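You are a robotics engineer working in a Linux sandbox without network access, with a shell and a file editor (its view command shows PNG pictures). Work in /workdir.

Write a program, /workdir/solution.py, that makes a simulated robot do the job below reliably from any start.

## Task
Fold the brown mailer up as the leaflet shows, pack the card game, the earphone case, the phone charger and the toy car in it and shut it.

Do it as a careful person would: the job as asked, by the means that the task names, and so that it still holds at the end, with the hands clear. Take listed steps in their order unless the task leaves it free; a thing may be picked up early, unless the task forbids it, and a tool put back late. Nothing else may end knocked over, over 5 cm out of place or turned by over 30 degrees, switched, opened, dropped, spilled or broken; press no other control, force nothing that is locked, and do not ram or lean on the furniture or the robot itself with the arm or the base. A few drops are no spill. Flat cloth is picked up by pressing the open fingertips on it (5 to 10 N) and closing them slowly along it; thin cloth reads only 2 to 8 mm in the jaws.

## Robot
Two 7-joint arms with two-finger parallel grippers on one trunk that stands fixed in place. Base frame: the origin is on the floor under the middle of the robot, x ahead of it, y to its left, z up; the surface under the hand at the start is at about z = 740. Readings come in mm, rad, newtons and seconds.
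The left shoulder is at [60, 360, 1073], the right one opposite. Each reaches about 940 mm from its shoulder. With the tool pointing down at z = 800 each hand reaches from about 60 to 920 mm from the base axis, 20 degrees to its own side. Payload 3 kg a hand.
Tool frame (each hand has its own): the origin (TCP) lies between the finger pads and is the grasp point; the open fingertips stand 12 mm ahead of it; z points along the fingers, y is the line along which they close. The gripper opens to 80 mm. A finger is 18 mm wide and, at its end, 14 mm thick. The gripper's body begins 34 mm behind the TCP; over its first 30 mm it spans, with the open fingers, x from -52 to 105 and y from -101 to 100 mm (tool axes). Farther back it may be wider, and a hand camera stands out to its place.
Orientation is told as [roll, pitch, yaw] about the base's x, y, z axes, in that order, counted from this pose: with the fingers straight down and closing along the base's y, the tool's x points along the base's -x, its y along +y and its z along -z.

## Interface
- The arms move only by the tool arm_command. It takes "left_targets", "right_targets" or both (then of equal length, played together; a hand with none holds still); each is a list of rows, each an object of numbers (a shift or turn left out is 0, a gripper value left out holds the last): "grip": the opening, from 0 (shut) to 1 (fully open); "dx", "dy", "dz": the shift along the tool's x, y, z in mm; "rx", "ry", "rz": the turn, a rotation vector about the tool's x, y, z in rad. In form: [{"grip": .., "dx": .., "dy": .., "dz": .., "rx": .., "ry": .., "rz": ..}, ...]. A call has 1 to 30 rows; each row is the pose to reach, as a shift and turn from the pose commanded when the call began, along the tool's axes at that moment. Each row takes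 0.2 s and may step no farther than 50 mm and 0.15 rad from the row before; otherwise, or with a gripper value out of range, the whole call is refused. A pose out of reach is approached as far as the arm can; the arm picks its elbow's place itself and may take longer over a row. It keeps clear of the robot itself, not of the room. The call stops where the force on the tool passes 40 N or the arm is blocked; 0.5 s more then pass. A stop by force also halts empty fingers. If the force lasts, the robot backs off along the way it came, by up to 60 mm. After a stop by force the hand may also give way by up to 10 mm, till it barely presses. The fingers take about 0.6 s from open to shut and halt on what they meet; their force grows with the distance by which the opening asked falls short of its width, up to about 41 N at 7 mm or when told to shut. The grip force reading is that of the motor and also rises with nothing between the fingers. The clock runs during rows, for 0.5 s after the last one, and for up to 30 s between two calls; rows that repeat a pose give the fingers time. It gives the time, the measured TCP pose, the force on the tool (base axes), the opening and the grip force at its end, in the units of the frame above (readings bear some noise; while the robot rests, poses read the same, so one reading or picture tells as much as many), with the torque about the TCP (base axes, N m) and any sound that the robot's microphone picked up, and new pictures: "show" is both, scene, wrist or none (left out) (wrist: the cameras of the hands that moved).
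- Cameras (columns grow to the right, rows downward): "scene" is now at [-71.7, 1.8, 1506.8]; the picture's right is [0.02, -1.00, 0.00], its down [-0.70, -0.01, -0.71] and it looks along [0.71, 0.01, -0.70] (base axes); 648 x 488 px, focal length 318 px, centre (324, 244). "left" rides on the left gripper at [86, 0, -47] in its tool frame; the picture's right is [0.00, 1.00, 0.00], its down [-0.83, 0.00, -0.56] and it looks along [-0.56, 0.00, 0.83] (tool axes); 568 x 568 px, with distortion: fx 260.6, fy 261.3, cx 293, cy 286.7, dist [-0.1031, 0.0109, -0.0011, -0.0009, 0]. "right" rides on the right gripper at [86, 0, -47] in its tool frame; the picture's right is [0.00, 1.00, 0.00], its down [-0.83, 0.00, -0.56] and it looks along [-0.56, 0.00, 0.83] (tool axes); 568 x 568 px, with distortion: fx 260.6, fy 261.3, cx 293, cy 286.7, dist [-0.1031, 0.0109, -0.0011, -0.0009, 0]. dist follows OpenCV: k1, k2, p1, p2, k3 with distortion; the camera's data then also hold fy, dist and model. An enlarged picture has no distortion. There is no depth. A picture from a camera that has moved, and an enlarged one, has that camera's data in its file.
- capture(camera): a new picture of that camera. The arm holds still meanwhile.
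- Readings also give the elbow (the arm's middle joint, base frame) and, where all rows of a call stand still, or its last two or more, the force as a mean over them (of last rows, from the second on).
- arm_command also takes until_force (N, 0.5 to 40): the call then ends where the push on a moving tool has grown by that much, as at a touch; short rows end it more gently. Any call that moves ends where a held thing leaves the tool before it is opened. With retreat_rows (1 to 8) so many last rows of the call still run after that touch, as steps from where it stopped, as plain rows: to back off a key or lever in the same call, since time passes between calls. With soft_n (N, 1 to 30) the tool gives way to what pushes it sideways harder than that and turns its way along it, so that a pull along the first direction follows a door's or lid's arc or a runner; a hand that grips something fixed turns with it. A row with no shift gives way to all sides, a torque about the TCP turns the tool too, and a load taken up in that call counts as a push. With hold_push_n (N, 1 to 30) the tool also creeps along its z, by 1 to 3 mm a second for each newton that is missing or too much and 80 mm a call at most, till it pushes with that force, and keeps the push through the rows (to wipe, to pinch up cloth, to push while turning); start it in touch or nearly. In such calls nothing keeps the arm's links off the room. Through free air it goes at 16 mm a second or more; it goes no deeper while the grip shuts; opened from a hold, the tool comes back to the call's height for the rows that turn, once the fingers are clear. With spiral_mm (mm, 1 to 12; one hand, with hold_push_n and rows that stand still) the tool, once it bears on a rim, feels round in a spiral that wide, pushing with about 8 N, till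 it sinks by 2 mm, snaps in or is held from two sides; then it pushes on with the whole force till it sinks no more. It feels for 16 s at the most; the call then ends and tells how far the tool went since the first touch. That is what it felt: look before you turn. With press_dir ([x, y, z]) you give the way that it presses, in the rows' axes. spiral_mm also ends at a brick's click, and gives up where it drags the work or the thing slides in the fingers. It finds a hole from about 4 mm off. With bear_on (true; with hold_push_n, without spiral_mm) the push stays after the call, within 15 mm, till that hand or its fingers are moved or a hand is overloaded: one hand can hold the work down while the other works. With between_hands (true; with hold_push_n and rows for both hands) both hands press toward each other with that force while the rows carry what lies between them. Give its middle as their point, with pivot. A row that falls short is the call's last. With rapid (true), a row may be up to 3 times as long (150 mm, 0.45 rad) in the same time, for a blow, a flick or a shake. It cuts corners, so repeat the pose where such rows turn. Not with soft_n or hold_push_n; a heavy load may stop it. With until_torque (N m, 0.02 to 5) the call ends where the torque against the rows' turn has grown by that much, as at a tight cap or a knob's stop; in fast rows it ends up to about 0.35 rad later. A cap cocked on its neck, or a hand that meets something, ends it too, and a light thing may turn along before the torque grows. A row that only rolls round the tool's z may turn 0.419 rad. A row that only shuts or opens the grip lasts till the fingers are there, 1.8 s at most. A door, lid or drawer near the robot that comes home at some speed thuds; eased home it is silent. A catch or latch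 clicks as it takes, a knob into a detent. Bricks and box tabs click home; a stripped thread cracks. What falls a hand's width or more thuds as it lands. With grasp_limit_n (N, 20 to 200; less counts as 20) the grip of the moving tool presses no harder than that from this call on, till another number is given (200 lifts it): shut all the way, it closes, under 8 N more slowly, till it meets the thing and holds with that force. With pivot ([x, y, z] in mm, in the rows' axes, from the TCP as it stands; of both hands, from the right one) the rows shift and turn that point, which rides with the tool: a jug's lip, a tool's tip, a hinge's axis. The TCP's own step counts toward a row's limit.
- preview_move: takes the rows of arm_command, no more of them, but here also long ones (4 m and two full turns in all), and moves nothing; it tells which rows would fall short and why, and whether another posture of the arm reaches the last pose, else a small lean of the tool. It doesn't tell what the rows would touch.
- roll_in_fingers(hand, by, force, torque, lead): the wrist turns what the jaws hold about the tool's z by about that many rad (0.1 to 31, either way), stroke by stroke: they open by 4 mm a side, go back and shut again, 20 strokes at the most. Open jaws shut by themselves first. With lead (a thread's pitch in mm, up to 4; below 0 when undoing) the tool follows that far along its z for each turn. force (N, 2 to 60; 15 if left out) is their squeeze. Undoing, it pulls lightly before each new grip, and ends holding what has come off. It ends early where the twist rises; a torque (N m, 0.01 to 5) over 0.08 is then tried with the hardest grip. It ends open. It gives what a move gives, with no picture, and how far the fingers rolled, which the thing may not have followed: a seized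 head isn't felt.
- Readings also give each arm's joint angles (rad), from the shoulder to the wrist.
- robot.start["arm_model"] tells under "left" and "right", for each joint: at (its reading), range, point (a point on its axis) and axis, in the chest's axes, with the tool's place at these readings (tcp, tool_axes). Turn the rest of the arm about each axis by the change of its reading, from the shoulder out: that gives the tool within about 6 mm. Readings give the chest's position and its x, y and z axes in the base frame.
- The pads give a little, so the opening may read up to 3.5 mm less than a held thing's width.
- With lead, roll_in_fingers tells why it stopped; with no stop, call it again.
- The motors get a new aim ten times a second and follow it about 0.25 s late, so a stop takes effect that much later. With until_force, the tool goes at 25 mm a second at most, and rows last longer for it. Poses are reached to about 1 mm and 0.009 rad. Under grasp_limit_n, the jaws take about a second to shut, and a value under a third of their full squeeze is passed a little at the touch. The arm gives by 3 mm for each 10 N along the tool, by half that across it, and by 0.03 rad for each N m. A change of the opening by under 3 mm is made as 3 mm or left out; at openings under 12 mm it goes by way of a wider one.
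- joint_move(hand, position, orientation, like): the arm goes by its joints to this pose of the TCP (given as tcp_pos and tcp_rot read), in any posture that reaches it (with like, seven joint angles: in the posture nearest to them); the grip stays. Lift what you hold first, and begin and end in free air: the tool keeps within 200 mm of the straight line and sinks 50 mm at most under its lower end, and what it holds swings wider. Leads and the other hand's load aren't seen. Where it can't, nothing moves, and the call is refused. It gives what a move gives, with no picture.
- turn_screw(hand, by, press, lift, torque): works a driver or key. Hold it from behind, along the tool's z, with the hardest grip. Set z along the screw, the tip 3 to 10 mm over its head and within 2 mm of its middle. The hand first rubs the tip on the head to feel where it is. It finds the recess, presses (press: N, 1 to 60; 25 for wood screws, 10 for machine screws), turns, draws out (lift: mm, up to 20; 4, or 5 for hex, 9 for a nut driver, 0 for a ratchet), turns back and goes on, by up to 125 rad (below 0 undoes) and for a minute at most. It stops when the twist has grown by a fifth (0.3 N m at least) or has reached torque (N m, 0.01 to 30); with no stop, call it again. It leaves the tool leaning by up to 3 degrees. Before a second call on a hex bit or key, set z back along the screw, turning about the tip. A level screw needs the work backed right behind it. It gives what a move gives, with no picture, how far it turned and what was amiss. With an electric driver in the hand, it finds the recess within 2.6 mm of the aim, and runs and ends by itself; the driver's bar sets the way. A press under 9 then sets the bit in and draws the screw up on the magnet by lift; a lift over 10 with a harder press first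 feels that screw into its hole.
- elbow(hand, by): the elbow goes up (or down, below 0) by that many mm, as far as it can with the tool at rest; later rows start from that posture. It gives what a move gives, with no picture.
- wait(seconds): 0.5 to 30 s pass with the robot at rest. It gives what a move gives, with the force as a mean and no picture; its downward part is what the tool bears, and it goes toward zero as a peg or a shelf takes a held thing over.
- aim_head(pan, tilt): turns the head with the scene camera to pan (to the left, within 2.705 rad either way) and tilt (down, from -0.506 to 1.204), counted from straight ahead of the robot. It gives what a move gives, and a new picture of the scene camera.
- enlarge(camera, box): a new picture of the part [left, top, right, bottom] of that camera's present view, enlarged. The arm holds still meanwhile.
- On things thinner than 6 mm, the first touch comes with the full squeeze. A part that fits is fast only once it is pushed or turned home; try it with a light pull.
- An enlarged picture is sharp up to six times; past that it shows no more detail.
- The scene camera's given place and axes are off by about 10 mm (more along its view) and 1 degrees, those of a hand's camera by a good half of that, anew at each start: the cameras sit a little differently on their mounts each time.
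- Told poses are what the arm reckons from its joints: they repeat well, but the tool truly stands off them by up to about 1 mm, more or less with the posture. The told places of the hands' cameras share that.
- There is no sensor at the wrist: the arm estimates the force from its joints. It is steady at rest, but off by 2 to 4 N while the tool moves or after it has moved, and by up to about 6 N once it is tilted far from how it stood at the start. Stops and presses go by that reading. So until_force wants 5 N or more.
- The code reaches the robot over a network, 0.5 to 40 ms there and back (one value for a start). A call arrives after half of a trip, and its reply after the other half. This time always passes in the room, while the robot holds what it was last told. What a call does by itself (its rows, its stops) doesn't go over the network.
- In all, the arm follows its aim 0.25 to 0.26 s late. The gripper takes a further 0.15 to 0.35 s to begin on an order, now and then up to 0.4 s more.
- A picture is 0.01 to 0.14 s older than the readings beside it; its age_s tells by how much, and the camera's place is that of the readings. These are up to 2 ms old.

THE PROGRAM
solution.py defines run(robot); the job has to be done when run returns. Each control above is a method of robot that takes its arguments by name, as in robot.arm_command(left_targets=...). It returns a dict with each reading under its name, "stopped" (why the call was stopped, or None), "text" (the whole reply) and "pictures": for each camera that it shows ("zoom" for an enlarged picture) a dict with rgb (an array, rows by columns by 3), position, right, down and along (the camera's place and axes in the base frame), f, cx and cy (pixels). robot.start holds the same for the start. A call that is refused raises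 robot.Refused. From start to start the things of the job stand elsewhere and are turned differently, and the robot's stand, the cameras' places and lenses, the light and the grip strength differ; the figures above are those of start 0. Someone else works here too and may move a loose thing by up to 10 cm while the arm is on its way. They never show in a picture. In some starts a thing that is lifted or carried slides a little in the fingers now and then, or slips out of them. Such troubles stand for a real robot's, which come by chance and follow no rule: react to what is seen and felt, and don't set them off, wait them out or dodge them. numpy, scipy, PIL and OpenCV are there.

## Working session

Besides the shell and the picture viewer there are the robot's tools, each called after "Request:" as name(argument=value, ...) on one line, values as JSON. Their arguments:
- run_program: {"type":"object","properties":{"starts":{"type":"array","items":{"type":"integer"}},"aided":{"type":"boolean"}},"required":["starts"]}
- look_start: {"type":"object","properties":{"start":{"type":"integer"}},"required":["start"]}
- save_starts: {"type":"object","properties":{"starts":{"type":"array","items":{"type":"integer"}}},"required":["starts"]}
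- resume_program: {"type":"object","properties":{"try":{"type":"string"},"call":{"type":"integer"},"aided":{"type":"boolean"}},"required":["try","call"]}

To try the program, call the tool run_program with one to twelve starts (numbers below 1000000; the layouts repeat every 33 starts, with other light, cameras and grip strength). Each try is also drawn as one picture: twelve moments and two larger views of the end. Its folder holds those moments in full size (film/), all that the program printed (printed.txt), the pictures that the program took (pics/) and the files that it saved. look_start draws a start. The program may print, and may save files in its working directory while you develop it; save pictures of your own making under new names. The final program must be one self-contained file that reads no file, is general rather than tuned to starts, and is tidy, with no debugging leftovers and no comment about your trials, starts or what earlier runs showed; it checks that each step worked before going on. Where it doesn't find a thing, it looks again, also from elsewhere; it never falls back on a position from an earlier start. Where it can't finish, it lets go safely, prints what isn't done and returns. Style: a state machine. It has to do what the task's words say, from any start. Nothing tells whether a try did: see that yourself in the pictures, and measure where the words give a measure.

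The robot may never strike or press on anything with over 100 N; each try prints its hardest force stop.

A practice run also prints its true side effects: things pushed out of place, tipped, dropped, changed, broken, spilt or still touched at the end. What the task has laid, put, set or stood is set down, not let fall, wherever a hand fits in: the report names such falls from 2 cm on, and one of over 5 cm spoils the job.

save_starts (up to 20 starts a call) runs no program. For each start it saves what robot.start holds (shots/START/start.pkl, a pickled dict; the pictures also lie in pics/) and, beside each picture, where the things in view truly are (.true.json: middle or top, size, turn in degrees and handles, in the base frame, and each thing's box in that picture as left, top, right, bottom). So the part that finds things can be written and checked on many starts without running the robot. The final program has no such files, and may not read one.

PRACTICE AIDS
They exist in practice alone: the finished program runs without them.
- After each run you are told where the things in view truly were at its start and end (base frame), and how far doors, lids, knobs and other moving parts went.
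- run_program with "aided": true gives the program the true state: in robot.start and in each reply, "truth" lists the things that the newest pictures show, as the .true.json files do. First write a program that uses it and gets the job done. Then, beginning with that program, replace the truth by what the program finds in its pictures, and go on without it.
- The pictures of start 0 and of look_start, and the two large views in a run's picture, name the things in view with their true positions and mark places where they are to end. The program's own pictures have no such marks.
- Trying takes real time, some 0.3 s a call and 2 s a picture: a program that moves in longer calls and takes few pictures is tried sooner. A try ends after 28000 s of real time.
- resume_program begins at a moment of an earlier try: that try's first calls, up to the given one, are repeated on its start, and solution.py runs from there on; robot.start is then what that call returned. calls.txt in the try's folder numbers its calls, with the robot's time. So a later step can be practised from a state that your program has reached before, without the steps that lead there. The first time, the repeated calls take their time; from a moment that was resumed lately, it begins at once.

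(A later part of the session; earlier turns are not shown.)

Request:
run_program(starts=[309,310,311,312,313,314,315,316,317,318,319,320])

```text
start 309: the program ran to its end; ended at 469 s after 229 calls; force stops 1, the hardest at 40 N; side effects: none; picture: runs/060_start309/film.png
truly, at the start (base frame, mm): brown mailer middle [547.0, 221.0, 741.0], turned -98.0 degrees; card game middle [591.0, -89.0, 753.0], turned 93.0 degrees; brown mailer inside top [551.0, 220.0, 743.0], turned -98.0 degrees; earphone case middle [604.0, -168.0, 755.0], turned -176.0 degrees; phone charger middle [699.0, -158.0, 755.0], turned 178.0 degrees; toy car middle [692.0, -75.0, 754.0], turned -166.0 degrees; brown mailer front wall middle [462.0, 232.0, 741.0], turned to 0.0 degrees (shut 90.0, open 0.0); brown mailer back wall middle [632.0, 210.0, 741.0], turned to -0.0 degrees (shut 90.0, open 0.0); brown mailer right outer wall middle [530.0, 99.0, 741.0], turned to -0.0 degrees (shut 90.0, open 0.0); brown mailer right front ear middle [448.0, 118.0, 741.0], turned to -0.0 degrees (shut 90.0, open 0.0); brown mailer left outer wall middle [563.0, 342.0, 741.0], turned to -0.0 degrees (shut 90.0, open 0.0); brown mailer left front ear middle [478.0, 346.0, 741.0], turned to -0.0 degrees (shut 90.0, open 0.0); lost property tray middle [648.0, -121.0, 748.0], turned 98.0 degrees; brown mailer right wall top middle [526.0, 67.0, 741.0], turned to 0.0 degrees (shut 90.0, open 0.0); brown mailer right back ear middle [615.0, 96.0, 741.0], turned to 0.0 degrees (shut 90.0, open 0.0); brown mailer left wall top middle [567.0, 374.0, 741.0], turned to 0.0 degrees (shut 90.0, open 0.0)
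truly, at the end (base frame, mm): brown mailer left wall top middle [564.0, 261.0, 800.0], turned to 84.2 degrees (shut 90.0, open 0.0); brown mailer right wall top middle [561.0, 80.0, 800.0], turned to 82.1 degrees (shut 90.0, open 0.0); brown mailer left lid wing middle [565.0, 248.0, 776.0], turned to 103.2 degrees (shut 90.0, open 0.0); brown mailer right lid wing middle [562.0, 92.0, 776.0], turned to 101.2 degrees (shut 90.0, open 0.0); brown mailer left outer wall middle [564.0, 264.0, 771.0], turned to 89.5 degrees (shut 90.0, open 0.0); brown mailer right outer wall middle [561.0, 77.0, 771.0], turned to 89.6 degrees (shut 90.0, open 0.0); brown mailer left inner wall middle [564.0, 257.0, 772.0], turned to 95.1 degrees (shut 90.0, open 0.0); brown mailer right inner wall middle [561.0, 84.0, 772.0], turned to 97.1 degrees (shut 90.0, open 0.0); brown mailer lid middle [563.0, 170.0, 797.0], turned to 91.3 degrees (shut 90.0, open 0.0); brown mailer back wall middle [619.0, 169.0, 771.0], turned to 91.1 degrees (shut 90.0, open 0.0); brown mailer front wall middle [506.0, 171.0, 770.0], turned to 89.3 degrees (shut 90.0, open 0.0); lost property tray middle [648.0, -121.0, 748.0], turned 98.0 degrees; mailer leaflet middle [967.0, 251.0, 873.0], turned -100.0 degrees
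truly, parts that move: brown mailer front wall turns from 90 (shut) to 0 (open) degrees: 0 at the start, 0 to 140.4 on the way, 89.3 at the end; brown mailer back wall turns from 90 (shut) to 0 (open) degrees: -0 at the start, -0 to 153.8 on the way, 91.1 at the end; brown mailer right outer wall turns from 90 (shut) to 0 (open) degrees: -0 at the start, -0 to 90.2 on the way, 89.6 at the end; brown mailer right front ear turns from 90 (shut) to 0 (open) degrees: -0 at the start, -11.7 to 172 on the way, 89.5 at the end; brown mailer left outer wall turns from 90 (shut) to 0 (open) degrees: -0 at the start, -1.5 to 90.3 on the way, 89.5 at the end; brown mailer left front ear turns from 90 (shut) to 0 (open) degrees: -0 at the start, -11.7 to 172 on the way, 89.5 at the end; brown mailer right wall top turns from 90 (shut) to 0 (open) degrees: 0 at the start, 0 to 86.7 on the way, 82.1 at the end; brown mailer right back ear turns from 90 (shut) to 0 (open) degrees: 0 at the start, -50.2 to 172 on the way, 89.5 at the end
The mailer is folded, packed and shut.

start 310: the program ran to its end; ended at 472 s after 236 calls; force stops 1, the hardest at 40 N; side effects: none; picture: runs/060_start310/film.png
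truly, at the start (base frame, mm): brown mailer middle [619.0, 232.0, 741.0], turned -99.0 degrees; card game middle [562.0, -137.0, 753.0], turned 129.0 degrees; brown mailer inside top [623.0, 232.0, 743.0], turned -99.0 degrees; earphone case middle [619.0, -193.0, 755.0], turned -140.0 degrees; phone charger middle [690.0, -129.0, 755.0], turned -146.0 degrees; toy car middle [635.0, -66.0, 754.0], turned -130.0 degrees; brown mailer front wall middle [534.0, 245.0, 741.0], turned to 0.0 degrees (shut 90.0, open 0.0); brown mailer left front ear middle [553.0, 358.0, 741.0], turned to -0.0 degrees (shut 90.0, open 0.0); brown mailer right front ear middle [518.0, 131.0, 741.0], turned to -0.0 degrees (shut 90.0, open 0.0); lost property tray middle [627.0, -129.0, 748.0], turned 134.0 degrees; brown mailer left outer wall middle [637.0, 354.0, 741.0], turned to -0.0 degrees (shut 90.0, open 0.0); brown mailer right outer wall middle [601.0, 111.0, 741.0], turned to -0.0 degrees (shut 90.0, open 0.0); brown mailer back wall middle [703.0, 220.0, 741.0], turned to -0.0 degrees (shut 90.0, open 0.0); brown mailer left wall top middle [642.0, 386.0, 741.0], turned to 0.0 degrees (shut 90.0, open 0.0); brown mailer right wall top middle [596.0, 79.0, 741.0], turned to 0.0 degrees (shut 90.0, open 0.0); brown mailer left back ear middle [719.0, 333.0, 741.0], turned to 0.0 degrees (shut 90.0, open 0.0)
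truly, at the end (base frame, mm): brown mailer right wall top middle [559.0, 29.0, 800.0], turned to 82.8 degrees (shut 90.0, open 0.0); brown mailer left wall top middle [557.0, 209.0, 800.0], turned to 81.1 degrees (shut 90.0, open 0.0); brown mailer right lid wing middle [559.0, 41.0, 776.0], turned to 101.1 degrees (shut 90.0, open 0.0); brown mailer left lid wing middle [558.0, 196.0, 776.0], turned to 103.2 degrees (shut 90.0, open 0.0); brown mailer right outer wall middle [559.0, 26.0, 771.0], turned to 89.6 degrees (shut 90.0, open 0.0); brown mailer left outer wall middle [557.0, 213.0, 771.0], turned to 89.6 degrees (shut 90.0, open 0.0); brown mailer left inner wall middle [557.0, 206.0, 772.0], turned to 98.1 degrees (shut 90.0, open 0.0); brown mailer right inner wall middle [559.0, 33.0, 772.0], turned to 96.4 degrees (shut 90.0, open 0.0); brown mailer lid middle [559.0, 119.0, 797.0], turned to 91.4 degrees (shut 90.0, open 0.0); brown mailer back wall middle [614.0, 120.0, 771.0], turned to 91.0 degrees (shut 90.0, open 0.0); lost property tray middle [627.0, -129.0, 748.0], turned 134.0 degrees; brown mailer front wall middle [501.0, 119.0, 770.0], turned to 89.3 degrees (shut 90.0, open 0.0)
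truly, parts that move: brown mailer front wall turns from 90 (shut) to 0 (open) degrees: 0 at the start, 0 to 141.5 on the way, 89.3 at the end; brown mailer left front ear turns from 90 (shut) to 0 (open) degrees: -0 at the start, -14.1 to 172 on the way, 89.5 at the end; brown mailer right front ear turns from 90 (shut) to 0 (open) degrees: -0 at the start, -14.1 to 172 on the way, 89.5 at the end; brown mailer left outer wall turns from 90 (shut) to 0 (open) degrees: -0 at the start, -0.7 to 90.3 on the way, 89.6 at the end; brown mailer right outer wall turns from 90 (shut) to 0 (open) degrees: -0 at the start, -0 to 90 on the way, 89.6 at the end; brown mailer back wall turns from 90 (shut) to 0 (open) degrees: -0 at the start, -0 to 148.5 on the way, 91 at the end; brown mailer left wall top turns from 90 (shut) to 0 (open) degrees: 0 at the start, 0 to 81.2 on the way, 81.1 at the end; brown mailer right wall top turns from 90 (shut) to 0 (open) degrees: 0 at the start, 0 to 90.1 on the way, 82.8 at the end
The mailer is folded, packed and shut.

start 311: the program ran to its end; ended at 469 s after 230 calls; force stops 2, the hardest at 40 N; side effects: none; picture: runs/060_start311/film.png
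truly, at the start (base frame, mm): brown mailer middle [544.0, 226.0, 741.0], turned -76.0 degrees; card game middle [674.0, -169.0, 753.0], turned -42.0 degrees; brown mailer inside top [548.0, 227.0, 743.0], turned -76.0 degrees; earphone case middle [609.0, -123.0, 755.0], turned 49.0 degrees; phone charger middle [548.0, -198.0, 755.0], turned 43.0 degrees; toy car middle [613.0, -251.0, 754.0], turned 59.0 degrees; brown mailer left outer wall middle [515.0, 345.0, 741.0], turned to -0.0 degrees (shut 90.0, open 0.0); brown mailer front wall middle [461.0, 206.0, 741.0], turned to 0.0 degrees (shut 90.0, open 0.0); brown mailer left front ear middle [435.0, 318.0, 741.0], turned to -0.0 degrees (shut 90.0, open 0.0); brown mailer back wall middle [627.0, 246.0, 741.0], turned to -0.0 degrees (shut 90.0, open 0.0); brown mailer left wall top middle [507.0, 377.0, 741.0], turned to 0.0 degrees (shut 90.0, open 0.0); brown mailer left back ear middle [599.0, 358.0, 741.0], turned to 0.0 degrees (shut 90.0, open 0.0); brown mailer left inner wall middle [500.0, 408.0, 741.0], turned to 0.0 degrees (shut 90.0, open 0.0); lost property tray middle [611.0, -187.0, 748.0], turned -37.0 degrees; brown mailer right outer wall middle [573.0, 107.0, 741.0], turned to -0.0 degrees (shut 90.0, open 0.0); brown mailer right front ear middle [489.0, 95.0, 741.0], turned to -0.0 degrees (shut 90.0, open 0.0)
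truly, at the end (base frame, mm): brown mailer right wall top middle [560.0, 41.0, 800.0], turned to 83.0 degrees (shut 90.0, open 0.0); brown mailer left wall top middle [579.0, 220.0, 800.0], turned to 81.6 degrees (shut 90.0, open 0.0); brown mailer right lid wing middle [562.0, 53.0, 776.0], turned to 101.7 degrees (shut 90.0, open 0.0); brown mailer right outer wall middle [560.0, 38.0, 771.0], turned to 89.6 degrees (shut 90.0, open 0.0); brown mailer right inner wall middle [561.0, 45.0, 772.0], turned to 96.2 degrees (shut 90.0, open 0.0); brown mailer left lid wing middle [578.0, 207.0, 776.0], turned to 103.2 degrees (shut 90.0, open 0.0); brown mailer left outer wall middle [579.0, 224.0, 771.0], turned to 89.6 degrees (shut 90.0, open 0.0); brown mailer left inner wall middle [579.0, 217.0, 772.0], turned to 97.6 degrees (shut 90.0, open 0.0); brown mailer lid middle [570.0, 131.0, 797.0], turned to 91.4 degrees (shut 90.0, open 0.0); brown mailer back wall middle [625.0, 125.0, 771.0], turned to 91.0 degrees (shut 90.0, open 0.0); brown mailer front wall middle [513.0, 137.0, 770.0], turned to 89.4 degrees (shut 90.0, open 0.0); lost property tray middle [611.0, -187.0, 748.0], turned -37.0 degrees; mailer leaflet middle [982.0, 231.0, 873.0], turned -91.0 degrees
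truly, parts that move: brown mailer left outer wall turns from 90 (shut) to 0 (open) degrees: -0 at the start, -1.7 to 90.4 on the way, 89.6 at the end; brown mailer front wall turns from 90 (shut) to 0 (open) degrees: 0 at the start, 0 to 141.7 on the way, 89.4 at the end; brown mailer left front ear turns from 90 (shut) to 0 (open) degrees: -0 at the start, -14.3 to 172 on the way, 89.5 at the end; brown mailer back wall turns from 90 (shut) to 0 (open) degrees: -0 at the start, -0 to 150.1 on the way, 91 at the end; brown mailer left wall top turns from 90 (shut) to 0 (open) degrees: 0 at the start, 0 to 85 on the way, 81.6 at the end; brown mailer left back ear turns from 90 (shut) to 0 (open) degrees: 0 at the start, -35.8 to 167.3 on the way, 89.5 at the end; brown mailer left inner wall turns from 90 (shut) to 0 (open) degrees: 0 at the start, 0 to 109.8 on the way, 97.6 at the end; brown mailer right outer wall turns from 90 (shut) to 0 (open) degrees: -0 at the start, -0 to 90.3 on the way, 89.6 at the end
The mailer is folded, packed and shut.

start 312: the program ran to its end; ended at 465 s after 227 calls; force stops 0; side effects: none; picture: runs/060_start312/film.png
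truly, at the start (base frame, mm): brown mailer middle [569.0, 243.0, 741.0], turned -57.0 degrees; card game middle [640.0, -118.0, 753.0], turned -10.0 degrees; brown mailer inside top [572.0, 245.0, 743.0], turned -57.0 degrees; earphone case middle [561.0, -114.0, 755.0], turned 81.0 degrees; phone charger middle [549.0, -209.0, 755.0], turned 75.0 degrees; toy car middle [632.0, -220.0, 754.0], turned 91.0 degrees; lost property tray middle [596.0, -167.0, 748.0], turned -5.0 degrees; brown mailer left front ear middle [436.0, 294.0, 741.0], turned to -0.0 degrees (shut 90.0, open 0.0); brown mailer front wall middle [497.0, 197.0, 741.0], turned to 0.0 degrees (shut 90.0, open 0.0); brown mailer left outer wall middle [502.0, 346.0, 741.0], turned to -0.0 degrees (shut 90.0, open 0.0); brown mailer left wall top middle [485.0, 373.0, 741.0], turned to 0.0 degrees (shut 90.0, open 0.0); brown mailer left inner wall middle [467.0, 400.0, 741.0], turned to 0.0 degrees (shut 90.0, open 0.0); brown mailer left back ear middle [577.0, 385.0, 741.0], turned to 0.0 degrees (shut 90.0, open 0.0); brown mailer back wall middle [641.0, 290.0, 741.0], turned to -0.0 degrees (shut 90.0, open 0.0); brown mailer right front ear middle [560.0, 101.0, 741.0], turned to -0.0 degrees (shut 90.0, open 0.0); brown mailer right outer wall middle [635.0, 140.0, 741.0], turned to -0.0 degrees (shut 90.0, open 0.0)
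truly, at the end (base frame, mm): brown mailer left wall top middle [560.0, 246.0, 800.0], turned to 88.0 degrees (shut 90.0, open 0.0); brown mailer right wall top middle [566.0, 65.0, 800.0], turned to 83.3 degrees (shut 90.0, open 0.0); brown mailer left lid wing middle [561.0, 233.0, 776.0], turned to 103.2 degrees (shut 90.0, open 0.0); brown mailer left outer wall middle [560.0, 249.0, 771.0], turned to 89.5 degrees (shut 90.0, open 0.0); brown mailer left inner wall middle [560.0, 242.0, 771.0], turned to 91.2 degrees (shut 90.0, open 0.0); brown mailer right lid wing middle [567.0, 78.0, 776.0], turned to 101.7 degrees (shut 90.0, open 0.0); brown mailer right outer wall middle [566.0, 62.0, 771.0], turned to 89.6 degrees (shut 90.0, open 0.0); brown mailer right inner wall middle [566.0, 69.0, 772.0], turned to 95.9 degrees (shut 90.0, open 0.0); brown mailer lid middle [564.0, 156.0, 797.0], turned to 91.5 degrees (shut 90.0, open 0.0); brown mailer back wall middle [619.0, 158.0, 771.0], turned to 90.9 degrees (shut 90.0, open 0.0); brown mailer front wall middle [506.0, 154.0, 770.0], turned to 89.4 degrees (shut 90.0, open 0.0); lost property tray middle [596.0, -167.0, 748.0], turned -5.0 degrees
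truly, parts that move: brown mailer left front ear turns from 90 (shut) to 0 (open) degrees: -0 at the start, -15.9 to 172 on the way, 89.5 at the end; brown mailer front wall turns from 90 (shut) to 0 (open) degrees: 0 at the start, 0 to 142 on the way, 89.4 at the end; brown mailer left outer wall turns from 90 (shut) to 0 (open) degrees: -0 at the start, -0.9 to 90.3 on the way, 89.5 at the end; brown mailer left wall top turns from 90 (shut) to 0 (open) degrees: 0 at the start, 0 to 88.1 on the way, 88 at the end; brown mailer left inner wall turns from 90 (shut) to 0 (open) degrees: 0 at the start, 0 to 110.3 on the way, 91.2 at the end; brown mailer left back ear turns from 90 (shut) to 0 (open) degrees: 0 at the start, -51.9 to 172 on the way, 89.5 at the end; brown mailer back wall turns from 90 (shut) to 0 (open) degrees: -0 at the start, -0 to 154.3 on the way, 90.9 at the end; brown mailer right front ear turns from 90 (shut) to 0 (open) degrees: -0 at the start, -15.9 to 172 on the way, 89.5 at the end
Trouble with packing the four things: the earphone case is not between the fingers
The mailer is folded, packed and shut.

start 313: the program ran to its end; ended at 539 s after 262 calls; force stops 1, the hardest at 40 N; side effects: none; picture: runs/060_start313/film.png
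truly, at the start (base frame, mm): brown mailer middle [562.0, 345.0, 741.0], turned -93.0 degrees; card game middle [669.0, 58.0, 753.0], turned 14.0 degrees; brown mailer inside top [566.0, 345.0, 743.0], turned -93.0 degrees; earphone case middle [594.0, 30.0, 755.0], turned 105.0 degrees; phone charger middle [621.0, -62.0, 755.0], turned 99.0 degrees; toy car middle [701.0, -39.0, 754.0], turned 115.0 degrees; brown mailer front wall middle [477.0, 350.0, 741.0], turned to 0.0 degrees (shut 90.0, open 0.0); brown mailer right front ear middle [471.0, 235.0, 741.0], turned to -0.0 degrees (shut 90.0, open 0.0); brown mailer right outer wall middle [555.0, 223.0, 741.0], turned to -0.0 degrees (shut 90.0, open 0.0); brown mailer right wall top middle [553.0, 190.0, 741.0], turned to 0.0 degrees (shut 90.0, open 0.0); brown mailer right inner wall middle [551.0, 159.0, 741.0], turned to 0.0 degrees (shut 90.0, open 0.0); brown mailer left front ear middle [485.0, 464.0, 741.0], turned to -0.0 degrees (shut 90.0, open 0.0); brown mailer back wall middle [648.0, 340.0, 741.0], turned to -0.0 degrees (shut 90.0, open 0.0); brown mailer right back ear middle [639.0, 225.0, 741.0], turned to 0.0 degrees (shut 90.0, open 0.0); brown mailer left outer wall middle [569.0, 467.0, 741.0], turned to -0.0 degrees (shut 90.0, open 0.0); lost property tray middle [648.0, -4.0, 748.0], turned 19.0 degrees
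truly, at the end (base frame, mm): brown mailer right wall top middle [537.0, 123.0, 800.0], turned to 82.6 degrees (shut 90.0, open 0.0); brown mailer left wall top middle [547.0, 303.0, 800.0], turned to 81.6 degrees (shut 90.0, open 0.0); brown mailer right lid wing middle [538.0, 135.0, 776.0], turned to 101.7 degrees (shut 90.0, open 0.0); brown mailer right outer wall middle [537.0, 120.0, 771.0], turned to 89.6 degrees (shut 90.0, open 0.0); brown mailer right inner wall middle [537.0, 127.0, 772.0], turned to 96.7 degrees (shut 90.0, open 0.0); brown mailer left lid wing middle [547.0, 290.0, 776.0], turned to 103.2 degrees (shut 90.0, open 0.0); brown mailer left outer wall middle [547.0, 306.0, 771.0], turned to 89.6 degrees (shut 90.0, open 0.0); brown mailer left inner wall middle [547.0, 299.0, 772.0], turned to 97.6 degrees (shut 90.0, open 0.0); brown mailer lid middle [543.0, 213.0, 797.0], turned to 91.3 degrees (shut 90.0, open 0.0); brown mailer back wall middle [598.0, 210.0, 771.0], turned to 91.1 degrees (shut 90.0, open 0.0); brown mailer front wall middle [485.0, 216.0, 770.0], turned to 89.3 degrees (shut 90.0, open 0.0); lost property tray middle [648.0, -4.0, 748.0], turned 19.0 degrees
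truly, parts that move: brown mailer front wall turns from 90 (shut) to 0 (open) degrees: 0 at the start, 0 to 138.5 on the way, 89.3 at the end; brown mailer right front ear turns from 90 (shut) to 0 (open) degrees: -0 at the start, -7.8 to 172 on the way, 89.5 at the end; brown mailer right outer wall turns from 90 (shut) to 0 (open) degrees: -0 at the start, -0 to 90.4 on the way, 89.6 at the end; brown mailer right wall top turns from 90 (shut) to 0 (open) degrees: 0 at the start, 0 to 87.3 on the way, 82.6 at the end; brown mailer right inner wall turns from 90 (shut) to 0 (open) degrees: 0 at the start, 0 to 107.1 on the way, 96.7 at the end; brown mailer left front ear turns from 90 (shut) to 0 (open) degrees: -0 at the start, -7.8 to 172 on the way, 89.5 at the end; brown mailer back wall turns from 90 (shut) to 0 (open) degrees: -0 at the start, -0 to 153.9 on the way, 91.1 at the end; brown mailer right back ear turns from 90 (shut) to 0 (open) degrees: 0 at the start, -50.4 to 172 on the way, 89.5 at the end
Trouble with packing the four things: a finger came down on the card game or its neighbour
The mailer is folded, packed and shut.

start 314: the program ran to its end; ended at 456 s after 214 calls; force stops 1, the hardest at 40 N; side effects: none; picture: runs/060_start314/film.png
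truly, at the start (base frame, mm): brown mailer middle [599.0, 222.0, 741.0], turned -44.0 degrees; card game middle [701.0, -237.0, 753.0], turned -176.0 degrees; brown mailer inside top [601.0, 225.0, 743.0], turned -44.0 degrees; earphone case middle [780.0, -222.0, 755.0], turned -85.0 degrees; phone charger middle [767.0, -126.0, 755.0], turned -91.0 degrees; toy car middle [684.0, -136.0, 754.0], turned -75.0 degrees; brown mailer front wall middle [540.0, 161.0, 741.0], turned to 0.0 degrees (shut 90.0, open 0.0); brown mailer left front ear middle [457.0, 241.0, 741.0], turned to -0.0 degrees (shut 90.0, open 0.0); brown mailer left outer wall middle [510.0, 307.0, 741.0], turned to -0.0 degrees (shut 90.0, open 0.0); brown mailer right front ear middle [624.0, 82.0, 741.0], turned to -0.0 degrees (shut 90.0, open 0.0); brown mailer left wall top middle [486.0, 329.0, 741.0], turned to 0.0 degrees (shut 90.0, open 0.0); brown mailer right outer wall middle [687.0, 138.0, 741.0], turned to -0.0 degrees (shut 90.0, open 0.0); brown mailer left inner wall middle [463.0, 351.0, 741.0], turned to 0.0 degrees (shut 90.0, open 0.0); brown mailer back wall middle [658.0, 285.0, 741.0], turned to -0.0 degrees (shut 90.0, open 0.0); brown mailer left back ear middle [573.0, 363.0, 741.0], turned to 0.0 degrees (shut 90.0, open 0.0); brown mailer right wall top middle [711.0, 116.0, 741.0], turned to 0.0 degrees (shut 90.0, open 0.0)
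truly, at the end (base frame, mm): brown mailer left wall top middle [563.0, 193.0, 800.0], turned to 84.8 degrees (shut 90.0, open 0.0); brown mailer right wall top middle [564.0, 13.0, 800.0], turned to 83.1 degrees (shut 90.0, open 0.0); brown mailer left lid wing middle [564.0, 180.0, 776.0], turned to 103.2 degrees (shut 90.0, open 0.0); brown mailer left outer wall middle [563.0, 197.0, 771.0], turned to 89.5 degrees (shut 90.0, open 0.0); brown mailer right lid wing middle [565.0, 25.0, 776.0], turned to 101.1 degrees (shut 90.0, open 0.0); brown mailer left inner wall middle [563.0, 189.0, 772.0], turned to 94.5 degrees (shut 90.0, open 0.0); brown mailer right outer wall middle [564.0, 10.0, 771.0], turned to 89.6 degrees (shut 90.0, open 0.0); brown mailer right inner wall middle [564.0, 17.0, 772.0], turned to 96.1 degrees (shut 90.0, open 0.0); brown mailer lid middle [565.0, 103.0, 797.0], turned to 91.5 degrees (shut 90.0, open 0.0); brown mailer back wall middle [620.0, 103.0, 771.0], turned to 90.9 degrees (shut 90.0, open 0.0); brown mailer front wall middle [507.0, 103.0, 770.0], turned to 89.4 degrees (shut 90.0, open 0.0); lost property tray middle [732.0, -179.0, 748.0], turned -171.0 degrees
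truly, parts that move: brown mailer front wall turns from 90 (shut) to 0 (open) degrees: 0 at the start, 0 to 141.7 on the way, 89.4 at the end; brown mailer left front ear turns from 90 (shut) to 0 (open) degrees: -0 at the start, -14.3 to 172 on the way, 89.5 at the end; brown mailer left outer wall turns from 90 (shut) to 0 (open) degrees: -0 at the start, -0.8 to 90 on the way, 89.5 at the end; brown mailer right front ear turns from 90 (shut) to 0 (open) degrees: -0 at the start, -14.3 to 172 on the way, 89.5 at the end; brown mailer left wall top turns from 90 (shut) to 0 (open) degrees: 0 at the start, 0 to 86.5 on the way, 84.8 at the end; brown mailer right outer wall turns from 90 (shut) to 0 (open) degrees: -0 at the start, -0 to 90.2 on the way, 89.6 at the end; brown mailer left inner wall turns from 90 (shut) to 0 (open) degrees: 0 at the start, 0 to 109.1 on the way, 94.5 at the end; brown mailer back wall turns from 90 (shut) to 0 (open) degrees: -0 at the start, -0 to 154.7 on the way, 90.9 at the end
The mailer is folded, packed and shut.

start 315: the program ran to its end; ended at 472 s after 230 calls; force stops 0; side effects: none; picture: runs/060_start315/film.png
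truly, at the start (base frame, mm): brown mailer middle [639.0, 239.0, 741.0], turned -70.0 degrees; card game middle [708.0, -209.0, 753.0], turned -150.0 degrees; brown mailer inside top [643.0, 241.0, 743.0], turned -70.0 degrees; earphone case middle [772.0, -162.0, 755.0], turned -59.0 degrees; phone charger middle [720.0, -81.0, 755.0], turned -65.0 degrees; toy car middle [649.0, -125.0, 754.0], turned -49.0 degrees; brown mailer back wall middle [720.0, 269.0, 741.0], turned to -0.0 degrees (shut 90.0, open 0.0); brown mailer front wall middle [559.0, 210.0, 741.0], turned to 0.0 degrees (shut 90.0, open 0.0); brown mailer right outer wall middle [682.0, 124.0, 741.0], turned to -0.0 degrees (shut 90.0, open 0.0); brown mailer left outer wall middle [597.0, 354.0, 741.0], turned to -0.0 degrees (shut 90.0, open 0.0); brown mailer right back ear middle [758.0, 161.0, 741.0], turned to 0.0 degrees (shut 90.0, open 0.0); brown mailer right front ear middle [600.0, 102.0, 741.0], turned to -0.0 degrees (shut 90.0, open 0.0); brown mailer right wall top middle [693.0, 94.0, 741.0], turned to 0.0 degrees (shut 90.0, open 0.0); lost property tray middle [711.0, -144.0, 748.0], turned -145.0 degrees; brown mailer left back ear middle [679.0, 376.0, 741.0], turned to 0.0 degrees (shut 90.0, open 0.0); brown mailer left front ear middle [521.0, 318.0, 741.0], turned to -0.0 degrees (shut 90.0, open 0.0)
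truly, at the end (base frame, mm): brown mailer right wall top middle [556.0, 99.0, 800.0], turned to 82.0 degrees (shut 90.0, open 0.0); brown mailer left wall top middle [556.0, 279.0, 800.0], turned to 84.5 degrees (shut 90.0, open 0.0); brown mailer right lid wing middle [557.0, 111.0, 776.0], turned to 101.1 degrees (shut 90.0, open 0.0); brown mailer left lid wing middle [556.0, 266.0, 776.0], turned to 103.2 degrees (shut 90.0, open 0.0); brown mailer right outer wall middle [556.0, 95.0, 771.0], turned to 89.6 degrees (shut 90.0, open 0.0); brown mailer left outer wall middle [556.0, 282.0, 771.0], turned to 89.5 degrees (shut 90.0, open 0.0); brown mailer right inner wall middle [556.0, 103.0, 772.0], turned to 97.3 degrees (shut 90.0, open 0.0); brown mailer left inner wall middle [556.0, 275.0, 772.0], turned to 94.8 degrees (shut 90.0, open 0.0); brown mailer lid middle [557.0, 189.0, 797.0], turned to 91.3 degrees (shut 90.0, open 0.0); brown mailer back wall middle [612.0, 189.0, 771.0], turned to 91.2 degrees (shut 90.0, open 0.0); brown mailer front wall middle [499.0, 189.0, 770.0], turned to 89.2 degrees (shut 90.0, open 0.0); lost property tray middle [711.0, -144.0, 748.0], turned -145.0 degrees
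truly, parts that move: brown mailer back wall turns from 90 (shut) to 0 (open) degrees: -0 at the start, -0 to 150.7 on the way, 91.2 at the end; brown mailer front wall turns from 90 (shut) to 0 (open) degrees: 0 at the start, 0 to 142.1 on the way, 89.2 at the end; brown mailer right outer wall turns from 90 (shut) to 0 (open) degrees: -0 at the start, -0 to 90 on the way, 89.6 at the end; brown mailer left outer wall turns from 90 (shut) to 0 (open) degrees: -0 at the start, -1.5 to 90.2 on the way, 89.5 at the end; brown mailer right back ear turns from 90 (shut) to 0 (open) degrees: 0 at the start, -38.2 to 172 on the way, 89.5 at the end; brown mailer right front ear turns from 90 (shut) to 0 (open) degrees: -0 at the start, -16 to 172 on the way, 89.5 at the end; brown mailer right wall top turns from 90 (shut) to 0 (open) degrees: 0 at the start, 0 to 86.5 on the way, 82 at the end; brown mailer left back ear turns from 90 (shut) to 0 (open) degrees: 0 at the start, -38.2 to 172 on the way, 89.5 at the end
Trouble with packing the four things: the toy car is not between the fingers
The mailer is folded, packed and shut.

start 316: the program ran to its end; ended at 438 s after 211 calls; force stops 1, the hardest at 40 N; side effects: none; picture: runs/060_start316/film.png
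truly, at the start (base frame, mm): brown mailer middle [589.0, 134.0, 741.0], turned 39.0 degrees; card game middle [652.0, -182.0, 753.0], turned -15.0 degrees; brown mailer inside top [586.0, 137.0, 743.0], turned 39.0 degrees; earphone case middle [572.0, -171.0, 755.0], turned 76.0 degrees; phone charger middle [553.0, -265.0, 755.0], turned 70.0 degrees; toy car middle [635.0, -283.0, 754.0], turned 86.0 degrees; brown mailer right outer wall middle [684.0, 210.0, 741.0], turned to -0.0 degrees (shut 90.0, open 0.0); brown mailer right back ear middle [626.0, 271.0, 741.0], turned to 0.0 degrees (shut 90.0, open 0.0); brown mailer right wall top middle [710.0, 230.0, 741.0], turned to 0.0 degrees (shut 90.0, open 0.0); brown mailer back wall middle [535.0, 200.0, 741.0], turned to -0.0 degrees (shut 90.0, open 0.0); brown mailer right inner wall middle [734.0, 250.0, 741.0], turned to 0.0 degrees (shut 90.0, open 0.0); brown mailer right front ear middle [731.0, 140.0, 741.0], turned to -0.0 degrees (shut 90.0, open 0.0); brown mailer front wall middle [642.0, 67.0, 741.0], turned to 0.0 degrees (shut 90.0, open 0.0); brown mailer right lid wing middle [563.0, 331.0, 741.0], turned to 0.0 degrees (shut 90.0, open 0.0); lost property tray middle [604.0, -227.0, 748.0], turned -10.0 degrees; brown mailer lid middle [483.0, 266.0, 741.0], turned to -0.0 degrees (shut 90.0, open 0.0)
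truly, at the end (base frame, mm): brown mailer right wall top middle [567.0, 12.0, 800.0], turned to 83.9 degrees (shut 90.0, open 0.0); brown mailer left wall top middle [565.0, 193.0, 800.0], turned to 85.0 degrees (shut 90.0, open 0.0); brown mailer right lid wing middle [567.0, 25.0, 776.0], turned to 101.0 degrees (shut 90.0, open 0.0); brown mailer left lid wing middle [565.0, 180.0, 776.0], turned to 103.2 degrees (shut 90.0, open 0.0); brown mailer right outer wall middle [567.0, 9.0, 771.0], turned to 89.5 degrees (shut 90.0, open 0.0); brown mailer left outer wall middle [565.0, 196.0, 771.0], turned to 89.5 degrees (shut 90.0, open 0.0); brown mailer right inner wall middle [567.0, 16.0, 772.0], turned to 95.4 degrees (shut 90.0, open 0.0); brown mailer left inner wall middle [565.0, 189.0, 772.0], turned to 94.3 degrees (shut 90.0, open 0.0); brown mailer lid middle [567.0, 103.0, 797.0], turned to 91.5 degrees (shut 90.0, open 0.0); brown mailer back wall middle [622.0, 103.0, 771.0], turned to 90.9 degrees (shut 90.0, open 0.0); brown mailer front wall middle [509.0, 102.0, 770.0], turned to 89.4 degrees (shut 90.0, open 0.0); lost property tray middle [604.0, -227.0, 748.0], turned -10.0 degrees
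truly, parts that move: brown mailer right outer wall turns from 90 (shut) to 0 (open) degrees: -0 at the start, -0 to 90.2 on the way, 89.5 at the end; brown mailer right back ear turns from 90 (shut) to 0 (open) degrees: 0 at the start, -52.1 to 172 on the way, 89.5 at the end; brown mailer right wall top turns from 90 (shut) to 0 (open) degrees: 0 at the start, 0 to 86.5 on the way, 83.9 at the end; brown mailer back wall turns from 90 (shut) to 0 (open) degrees: -0 at the start, -0 to 154.3 on the way, 90.9 at the end; brown mailer right inner wall turns from 90 (shut) to 0 (open) degrees: 0 at the start, 0 to 109.4 on the way, 95.4 at the end; brown mailer right front ear turns from 90 (shut) to 0 (open) degrees: -0 at the start, -14.8 to 172 on the way, 89.5 at the end; brown mailer front wall turns from 90 (shut) to 0 (open) degrees: 0 at the start, 0 to 141.9 on the way, 89.4 at the end; brown mailer right lid wing turns from 90 (shut) to 0 (open) degrees: 0 at the start, -1.2 to 172 on the way, 101 at the end
The mailer is folded, packed and shut.

start 317: the program ran to its end; ended at 447 s after 210 calls; force stops 0; side effects: none; picture: runs/060_start317/film.png
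truly, at the start (base frame, mm): brown mailer middle [639.0, 205.0, 741.0], turned -14.0 degrees; card game middle [691.0, -187.0, 753.0], turned -5.0 degrees; brown mailer inside top [640.0, 209.0, 743.0], turned -14.0 degrees; earphone case middle [611.0, -189.0, 755.0], turned 86.0 degrees; phone charger middle [608.0, -285.0, 755.0], turned 80.0 degrees; toy car middle [691.0, -289.0, 754.0], turned 96.0 degrees; lost property tray middle [651.0, -239.0, 748.0], turned 0.0 degrees; brown mailer left wall top middle [489.0, 242.0, 741.0], turned to -0.0 degrees (shut 90.0, open 0.0); brown mailer left inner wall middle [458.0, 249.0, 741.0], turned to 0.0 degrees (shut 90.0, open 0.0); brown mailer left outer wall middle [520.0, 234.0, 741.0], turned to -0.0 degrees (shut 90.0, open 0.0); brown mailer left front ear middle [508.0, 151.0, 741.0], turned to -0.0 degrees (shut 90.0, open 0.0); brown mailer left back ear middle [547.0, 314.0, 741.0], turned to 0.0 degrees (shut 90.0, open 0.0); brown mailer front wall middle [619.0, 123.0, 741.0], turned to 0.0 degrees (shut 90.0, open 0.0); brown mailer back wall middle [659.0, 289.0, 741.0], turned to -0.0 degrees (shut 90.0, open 0.0); brown mailer left lid wing middle [579.0, 395.0, 741.0], turned to 0.0 degrees (shut 90.0, open 0.0); brown mailer lid middle [679.0, 370.0, 741.0], turned to -0.0 degrees (shut 90.0, open 0.0)
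truly, at the end (base frame, mm): brown mailer right wall top middle [564.0, 8.0, 800.0], turned to 83.3 degrees (shut 90.0, open 0.0); brown mailer left wall top middle [563.0, 188.0, 800.0], turned to 83.0 degrees (shut 90.0, open 0.0); brown mailer right lid wing middle [565.0, 20.0, 776.0], turned to 101.1 degrees (shut 90.0, open 0.0); brown mailer right outer wall middle [564.0, 4.0, 771.0], turned to 89.6 degrees (shut 90.0, open 0.0); brown mailer right inner wall middle [564.0, 12.0, 772.0], turned to 96.0 degrees (shut 90.0, open 0.0); brown mailer left lid wing middle [564.0, 175.0, 776.0], turned to 103.2 degrees (shut 90.0, open 0.0); brown mailer left outer wall middle [563.0, 191.0, 771.0], turned to 89.6 degrees (shut 90.0, open 0.0); brown mailer left inner wall middle [564.0, 184.0, 772.0], turned to 96.2 degrees (shut 90.0, open 0.0); brown mailer lid middle [564.0, 98.0, 797.0], turned to 91.4 degrees (shut 90.0, open 0.0); brown mailer back wall middle [620.0, 98.0, 771.0], turned to 91.0 degrees (shut 90.0, open 0.0); brown mailer front wall middle [507.0, 98.0, 770.0], turned to 89.3 degrees (shut 90.0, open 0.0); lost property tray middle [651.0, -239.0, 748.0], turned 0.0 degrees
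truly, parts that move: brown mailer left wall top turns from 90 (shut) to 0 (open) degrees: -0 at the start, -0 to 87.7 on the way, 83 at the end; brown mailer left inner wall turns from 90 (shut) to 0 (open) degrees: 0 at the start, 0 to 104.7 on the way, 96.2 at the end; brown mailer left outer wall turns from 90 (shut) to 0 (open) degrees: -0 at the start, -1.4 to 89.6 on the way, 89.6 at the end; brown mailer left front ear turns from 90 (shut) to 0 (open) degrees: -0 at the start, -14 to 172 on the way, 89.5 at the end; brown mailer left back ear turns from 90 (shut) to 0 (open) degrees: 0 at the start, -38.2 to 172 on the way, 89.5 at the end; brown mailer front wall turns from 90 (shut) to 0 (open) degrees: 0 at the start, 0 to 141.5 on the way, 89.3 at the end; brown mailer back wall turns from 90 (shut) to 0 (open) degrees: -0 at the start, -0 to 150.7 on the way, 91 at the end; brown mailer left lid wing turns from 90 (shut) to 0 (open) degrees: 0 at the start, 0 to 172 on the way, 103.2 at the end
The mailer is folded, packed and shut.

start 318: the program ran to its end; ended at 470 s after 226 calls; force stops 0; side effects: none; picture: runs/060_start318/film.png
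truly, at the start (base frame, mm): brown mailer middle [633.0, 240.0, 741.0], turned -80.0 degrees; card game middle [657.0, -181.0, 753.0], turned -165.0 degrees; brown mailer inside top [637.0, 241.0, 743.0], turned -80.0 degrees; earphone case middle [732.0, -152.0, 755.0], turned -74.0 degrees; phone charger middle [703.0, -60.0, 755.0], turned -80.0 degrees; toy car middle [623.0, -85.0, 754.0], turned -64.0 degrees; lost property tray middle [677.0, -118.0, 748.0], turned -160.0 degrees; brown mailer front wall middle [550.0, 225.0, 741.0], turned to 0.0 degrees (shut 90.0, open 0.0); brown mailer left front ear middle [530.0, 338.0, 741.0], turned to -0.0 degrees (shut 90.0, open 0.0); brown mailer left outer wall middle [611.0, 360.0, 741.0], turned to -0.0 degrees (shut 90.0, open 0.0); brown mailer back wall middle [718.0, 255.0, 741.0], turned to -0.0 degrees (shut 90.0, open 0.0); brown mailer left wall top middle [606.0, 392.0, 741.0], turned to 0.0 degrees (shut 90.0, open 0.0); brown mailer right front ear middle [571.0, 112.0, 741.0], turned to -0.0 degrees (shut 90.0, open 0.0); brown mailer right outer wall middle [655.0, 119.0, 741.0], turned to -0.0 degrees (shut 90.0, open 0.0); brown mailer left back ear middle [696.0, 368.0, 741.0], turned to 0.0 degrees (shut 90.0, open 0.0); brown mailer left inner wall middle [600.0, 424.0, 741.0], turned to 0.0 degrees (shut 90.0, open 0.0)
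truly, at the end (base frame, mm): brown mailer left wall top middle [569.0, 203.0, 800.0], turned to 84.0 degrees (shut 90.0, open 0.0); brown mailer right wall top middle [571.0, 23.0, 800.0], turned to 81.9 degrees (shut 90.0, open 0.0); brown mailer left lid wing middle [570.0, 190.0, 776.0], turned to 103.1 degrees (shut 90.0, open 0.0); brown mailer left outer wall middle [569.0, 207.0, 771.0], turned to 89.5 degrees (shut 90.0, open 0.0); brown mailer left inner wall middle [569.0, 200.0, 772.0], turned to 95.2 degrees (shut 90.0, open 0.0); brown mailer right lid wing middle [571.0, 35.0, 776.0], turned to 100.9 degrees (shut 90.0, open 0.0); brown mailer right outer wall middle [571.0, 20.0, 771.0], turned to 89.6 degrees (shut 90.0, open 0.0); brown mailer right inner wall middle [571.0, 27.0, 772.0], turned to 97.3 degrees (shut 90.0, open 0.0); brown mailer lid middle [571.0, 113.0, 797.0], turned to 91.5 degrees (shut 90.0, open 0.0); brown mailer back wall middle [626.0, 114.0, 771.0], turned to 90.9 degrees (shut 90.0, open 0.0); brown mailer front wall middle [513.0, 113.0, 770.0], turned to 89.4 degrees (shut 90.0, open 0.0); lost property tray middle [677.0, -118.0, 748.0], turned -160.0 degrees
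truly, parts that move: brown mailer front wall turns from 90 (shut) to 0 (open) degrees: 0 at the start, 0 to 142.1 on the way, 89.4 at the end; brown mailer left front ear turns from 90 (shut) to 0 (open) degrees: -0 at the start, -16.2 to 172 on the way, 89.5 at the end; brown mailer left outer wall turns from 90 (shut) to 0 (open) degrees: -0 at the start, -1.8 to 90.4 on the way, 89.5 at the end; brown mailer back wall turns from 90 (shut) to 0 (open) degrees: -0 at the start, -0 to 151.6 on the way, 90.9 at the end; brown mailer left wall top turns from 90 (shut) to 0 (open) degrees: 0 at the start, 0 to 85.2 on the way, 84 at the end; brown mailer right front ear turns from 90 (shut) to 0 (open) degrees: -0 at the start, -16.2 to 172 on the way, 89.5 at the end; brown mailer right outer wall turns from 90 (shut) to 0 (open) degrees: -0 at the start, -0 to 90 on the way, 89.6 at the end; brown mailer left back ear turns from 90 (shut) to 0 (open) degrees: 0 at the start, -41.9 to 172 on the way, 89.5 at the end
The mailer is folded, packed and shut.

start 319: the program ran to its end; ended at 487 s after 231 calls; force stops 1, the hardest at 40 N; side effects: none; picture: runs/060_start319/film.png
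truly, at the start (base frame, mm): brown mailer middle [639.0, 268.0, 741.0], turned -12.0 degrees; card game middle [692.0, -48.0, 753.0], turned 175.0 degrees; brown mailer inside top [640.0, 272.0, 743.0], turned -12.0 degrees; earphone case middle [772.0, -46.0, 755.0], turned -94.0 degrees; phone charger middle [775.0, 50.0, 755.0], turned -100.0 degrees; toy car middle [692.0, 54.0, 754.0], turned -84.0 degrees; brown mailer left back ear middle [545.0, 375.0, 741.0], turned to 0.0 degrees (shut 90.0, open 0.0); brown mailer left outer wall middle [520.0, 294.0, 741.0], turned to -0.0 degrees (shut 90.0, open 0.0); brown mailer left wall top middle [488.0, 301.0, 741.0], turned to -0.0 degrees (shut 90.0, open 0.0); brown mailer left lid wing middle [574.0, 457.0, 741.0], turned to 0.0 degrees (shut 90.0, open 0.0); brown mailer left inner wall middle [457.0, 307.0, 741.0], turned to -0.0 degrees (shut 90.0, open 0.0); brown mailer back wall middle [657.0, 352.0, 741.0], turned to -0.0 degrees (shut 90.0, open 0.0); brown mailer lid middle [675.0, 434.0, 741.0], turned to -0.0 degrees (shut 90.0, open 0.0); brown mailer left front ear middle [509.0, 210.0, 741.0], turned to -0.0 degrees (shut 90.0, open 0.0); brown mailer tuck flap middle [691.0, 513.0, 741.0], turned to -0.0 degrees (shut 90.0, open 0.0); brown mailer front wall middle [622.0, 185.0, 741.0], turned to 0.0 degrees (shut 90.0, open 0.0)
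truly, at the end (base frame, mm): brown mailer left wall top middle [562.0, 224.0, 800.0], turned to 85.2 degrees (shut 90.0, open 0.0); brown mailer right wall top middle [561.0, 43.0, 800.0], turned to 82.0 degrees (shut 90.0, open 0.0); brown mailer left lid wing middle [562.0, 211.0, 776.0], turned to 103.2 degrees (shut 90.0, open 0.0); brown mailer right lid wing middle [561.0, 56.0, 776.0], turned to 101.2 degrees (shut 90.0, open 0.0); brown mailer left outer wall middle [562.0, 227.0, 771.0], turned to 89.5 degrees (shut 90.0, open 0.0); brown mailer right outer wall middle [561.0, 40.0, 771.0], turned to 89.6 degrees (shut 90.0, open 0.0); brown mailer left inner wall middle [562.0, 220.0, 772.0], turned to 94.0 degrees (shut 90.0, open 0.0); brown mailer right inner wall middle [561.0, 47.0, 772.0], turned to 97.2 degrees (shut 90.0, open 0.0); brown mailer lid middle [562.0, 133.0, 797.0], turned to 91.2 degrees (shut 90.0, open 0.0); brown mailer back wall middle [617.0, 133.0, 771.0], turned to 91.2 degrees (shut 90.0, open 0.0); brown mailer front wall middle [504.0, 134.0, 770.0], turned to 89.2 degrees (shut 90.0, open 0.0); lost property tray middle [733.0, 4.0, 748.0], turned -180.0 degrees
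truly, parts that move: brown mailer left back ear turns from 90 (shut) to 0 (open) degrees: 0 at the start, -34.9 to 170.5 on the way, 89.5 at the end; brown mailer left outer wall turns from 90 (shut) to 0 (open) degrees: -0 at the start, -1.8 to 90 on the way, 89.5 at the end; brown mailer left wall top turns from 90 (shut) to 0 (open) degrees: -0 at the start, -0 to 86.2 on the way, 85.2 at the end; brown mailer left lid wing turns from 90 (shut) to 0 (open) degrees: 0 at the start, 0 to 172 on the way, 103.2 at the end; brown mailer left inner wall turns from 90 (shut) to 0 (open) degrees: -0 at the start, -0 to 111.7 on the way, 94 at the end; brown mailer back wall turns from 90 (shut) to 0 (open) degrees: -0 at the start, -0 to 149.9 on the way, 91.2 at the end; brown mailer lid turns from 90 (shut) to 0 (open) degrees: -0 at the start, -18.5 to 91.3 on the way, 91.2 at the end; brown mailer left front ear turns from 90 (shut) to 0 (open) degrees: -0 at the start, -14.4 to 172 on the way, 89.5 at the end
The mailer is folded, packed and shut.

start 320: the program ran to its end; ended at 502 s after 238 calls; force stops 0; side effects: none; picture: runs/060_start320/film.png
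truly, at the start (base frame, mm): brown mailer middle [606.0, 225.0, 741.0], turned -78.0 degrees; card game middle [675.0, -121.0, 753.0], turned 19.0 degrees; brown mailer inside top [609.0, 226.0, 743.0], turned -78.0 degrees; earphone case middle [603.0, -155.0, 755.0], turned 110.0 degrees; phone charger middle [639.0, -244.0, 755.0], turned 104.0 degrees; toy car middle [717.0, -214.0, 754.0], turned 120.0 degrees; brown mailer front wall middle [522.0, 207.0, 741.0], turned to 0.0 degrees (shut 90.0, open 0.0); brown mailer back wall middle [689.0, 243.0, 741.0], turned to -0.0 degrees (shut 90.0, open 0.0); brown mailer right outer wall middle [632.0, 105.0, 741.0], turned to -0.0 degrees (shut 90.0, open 0.0); brown mailer right front ear middle [548.0, 95.0, 741.0], turned to -0.0 degrees (shut 90.0, open 0.0); brown mailer left outer wall middle [579.0, 344.0, 741.0], turned to -0.0 degrees (shut 90.0, open 0.0); brown mailer right back ear middle [712.0, 131.0, 741.0], turned to 0.0 degrees (shut 90.0, open 0.0); brown mailer right wall top middle [639.0, 74.0, 741.0], turned to 0.0 degrees (shut 90.0, open 0.0); brown mailer left front ear middle [499.0, 319.0, 741.0], turned to -0.0 degrees (shut 90.0, open 0.0); brown mailer left back ear middle [663.0, 355.0, 741.0], turned to 0.0 degrees (shut 90.0, open 0.0); brown mailer left wall top middle [572.0, 376.0, 741.0], turned to 0.0 degrees (shut 90.0, open 0.0)
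truly, at the end (base frame, mm): brown mailer left wall top middle [569.0, 231.0, 800.0], turned to 86.0 degrees (shut 90.0, open 0.0); brown mailer right wall top middle [566.0, 51.0, 800.0], turned to 83.3 degrees (shut 90.0, open 0.0); brown mailer left lid wing middle [569.0, 218.0, 776.0], turned to 103.2 degrees (shut 90.0, open 0.0); brown mailer left outer wall middle [569.0, 234.0, 771.0], turned to 89.5 degrees (shut 90.0, open 0.0); brown mailer left inner wall middle [569.0, 227.0, 771.0], turned to 93.3 degrees (shut 90.0, open 0.0); brown mailer right lid wing middle [567.0, 63.0, 776.0], turned to 101.1 degrees (shut 90.0, open 0.0); brown mailer right outer wall middle [566.0, 47.0, 771.0], turned to 89.6 degrees (shut 90.0, open 0.0); brown mailer right inner wall middle [566.0, 55.0, 772.0], turned to 95.9 degrees (shut 90.0, open 0.0); brown mailer lid middle [568.0, 141.0, 797.0], turned to 91.4 degrees (shut 90.0, open 0.0); brown mailer back wall middle [623.0, 140.0, 771.0], turned to 91.0 degrees (shut 90.0, open 0.0); brown mailer front wall middle [510.0, 142.0, 770.0], turned to 89.3 degrees (shut 90.0, open 0.0); lost property tray middle [660.0, -184.0, 748.0], turned 24.0 degrees
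truly, parts that move: brown mailer front wall turns from 90 (shut) to 0 (open) degrees: 0 at the start, 0 to 141.3 on the way, 89.3 at the end; brown mailer back wall turns from 90 (shut) to 0 (open) degrees: -0 at the start, -0 to 158.6 on the way, 91 at the end; brown mailer right outer wall turns from 90 (shut) to 0 (open) degrees: -0 at the start, -0 to 90 on the way, 89.6 at the end; brown mailer right front ear turns from 90 (shut) to 0 (open) degrees: -0 at the start, -13.6 to 169.3 on the way, 89.5 at the end; brown mailer left outer wall turns from 90 (shut) to 0 (open) degrees: -0 at the start, -0.8 to 90 on the way, 89.5 at the end; brown mailer right back ear turns from 90 (shut) to 0 (open) degrees: 0 at the start, -66.2 to 172 on the way, 89.5 at the end; brown mailer right wall top turns from 90 (shut) to 0 (open) degrees: 0 at the start, 0 to 91.2 on the way, 83.3 at the end; brown mailer left front ear turns from 90 (shut) to 0 (open) degrees: -0 at the start, -13.6 to 172 on the way, 89.5 at the end
Trouble with packing the four things: the toy car is not to be seen in the box
The mailer is folded, packed and shut.
```

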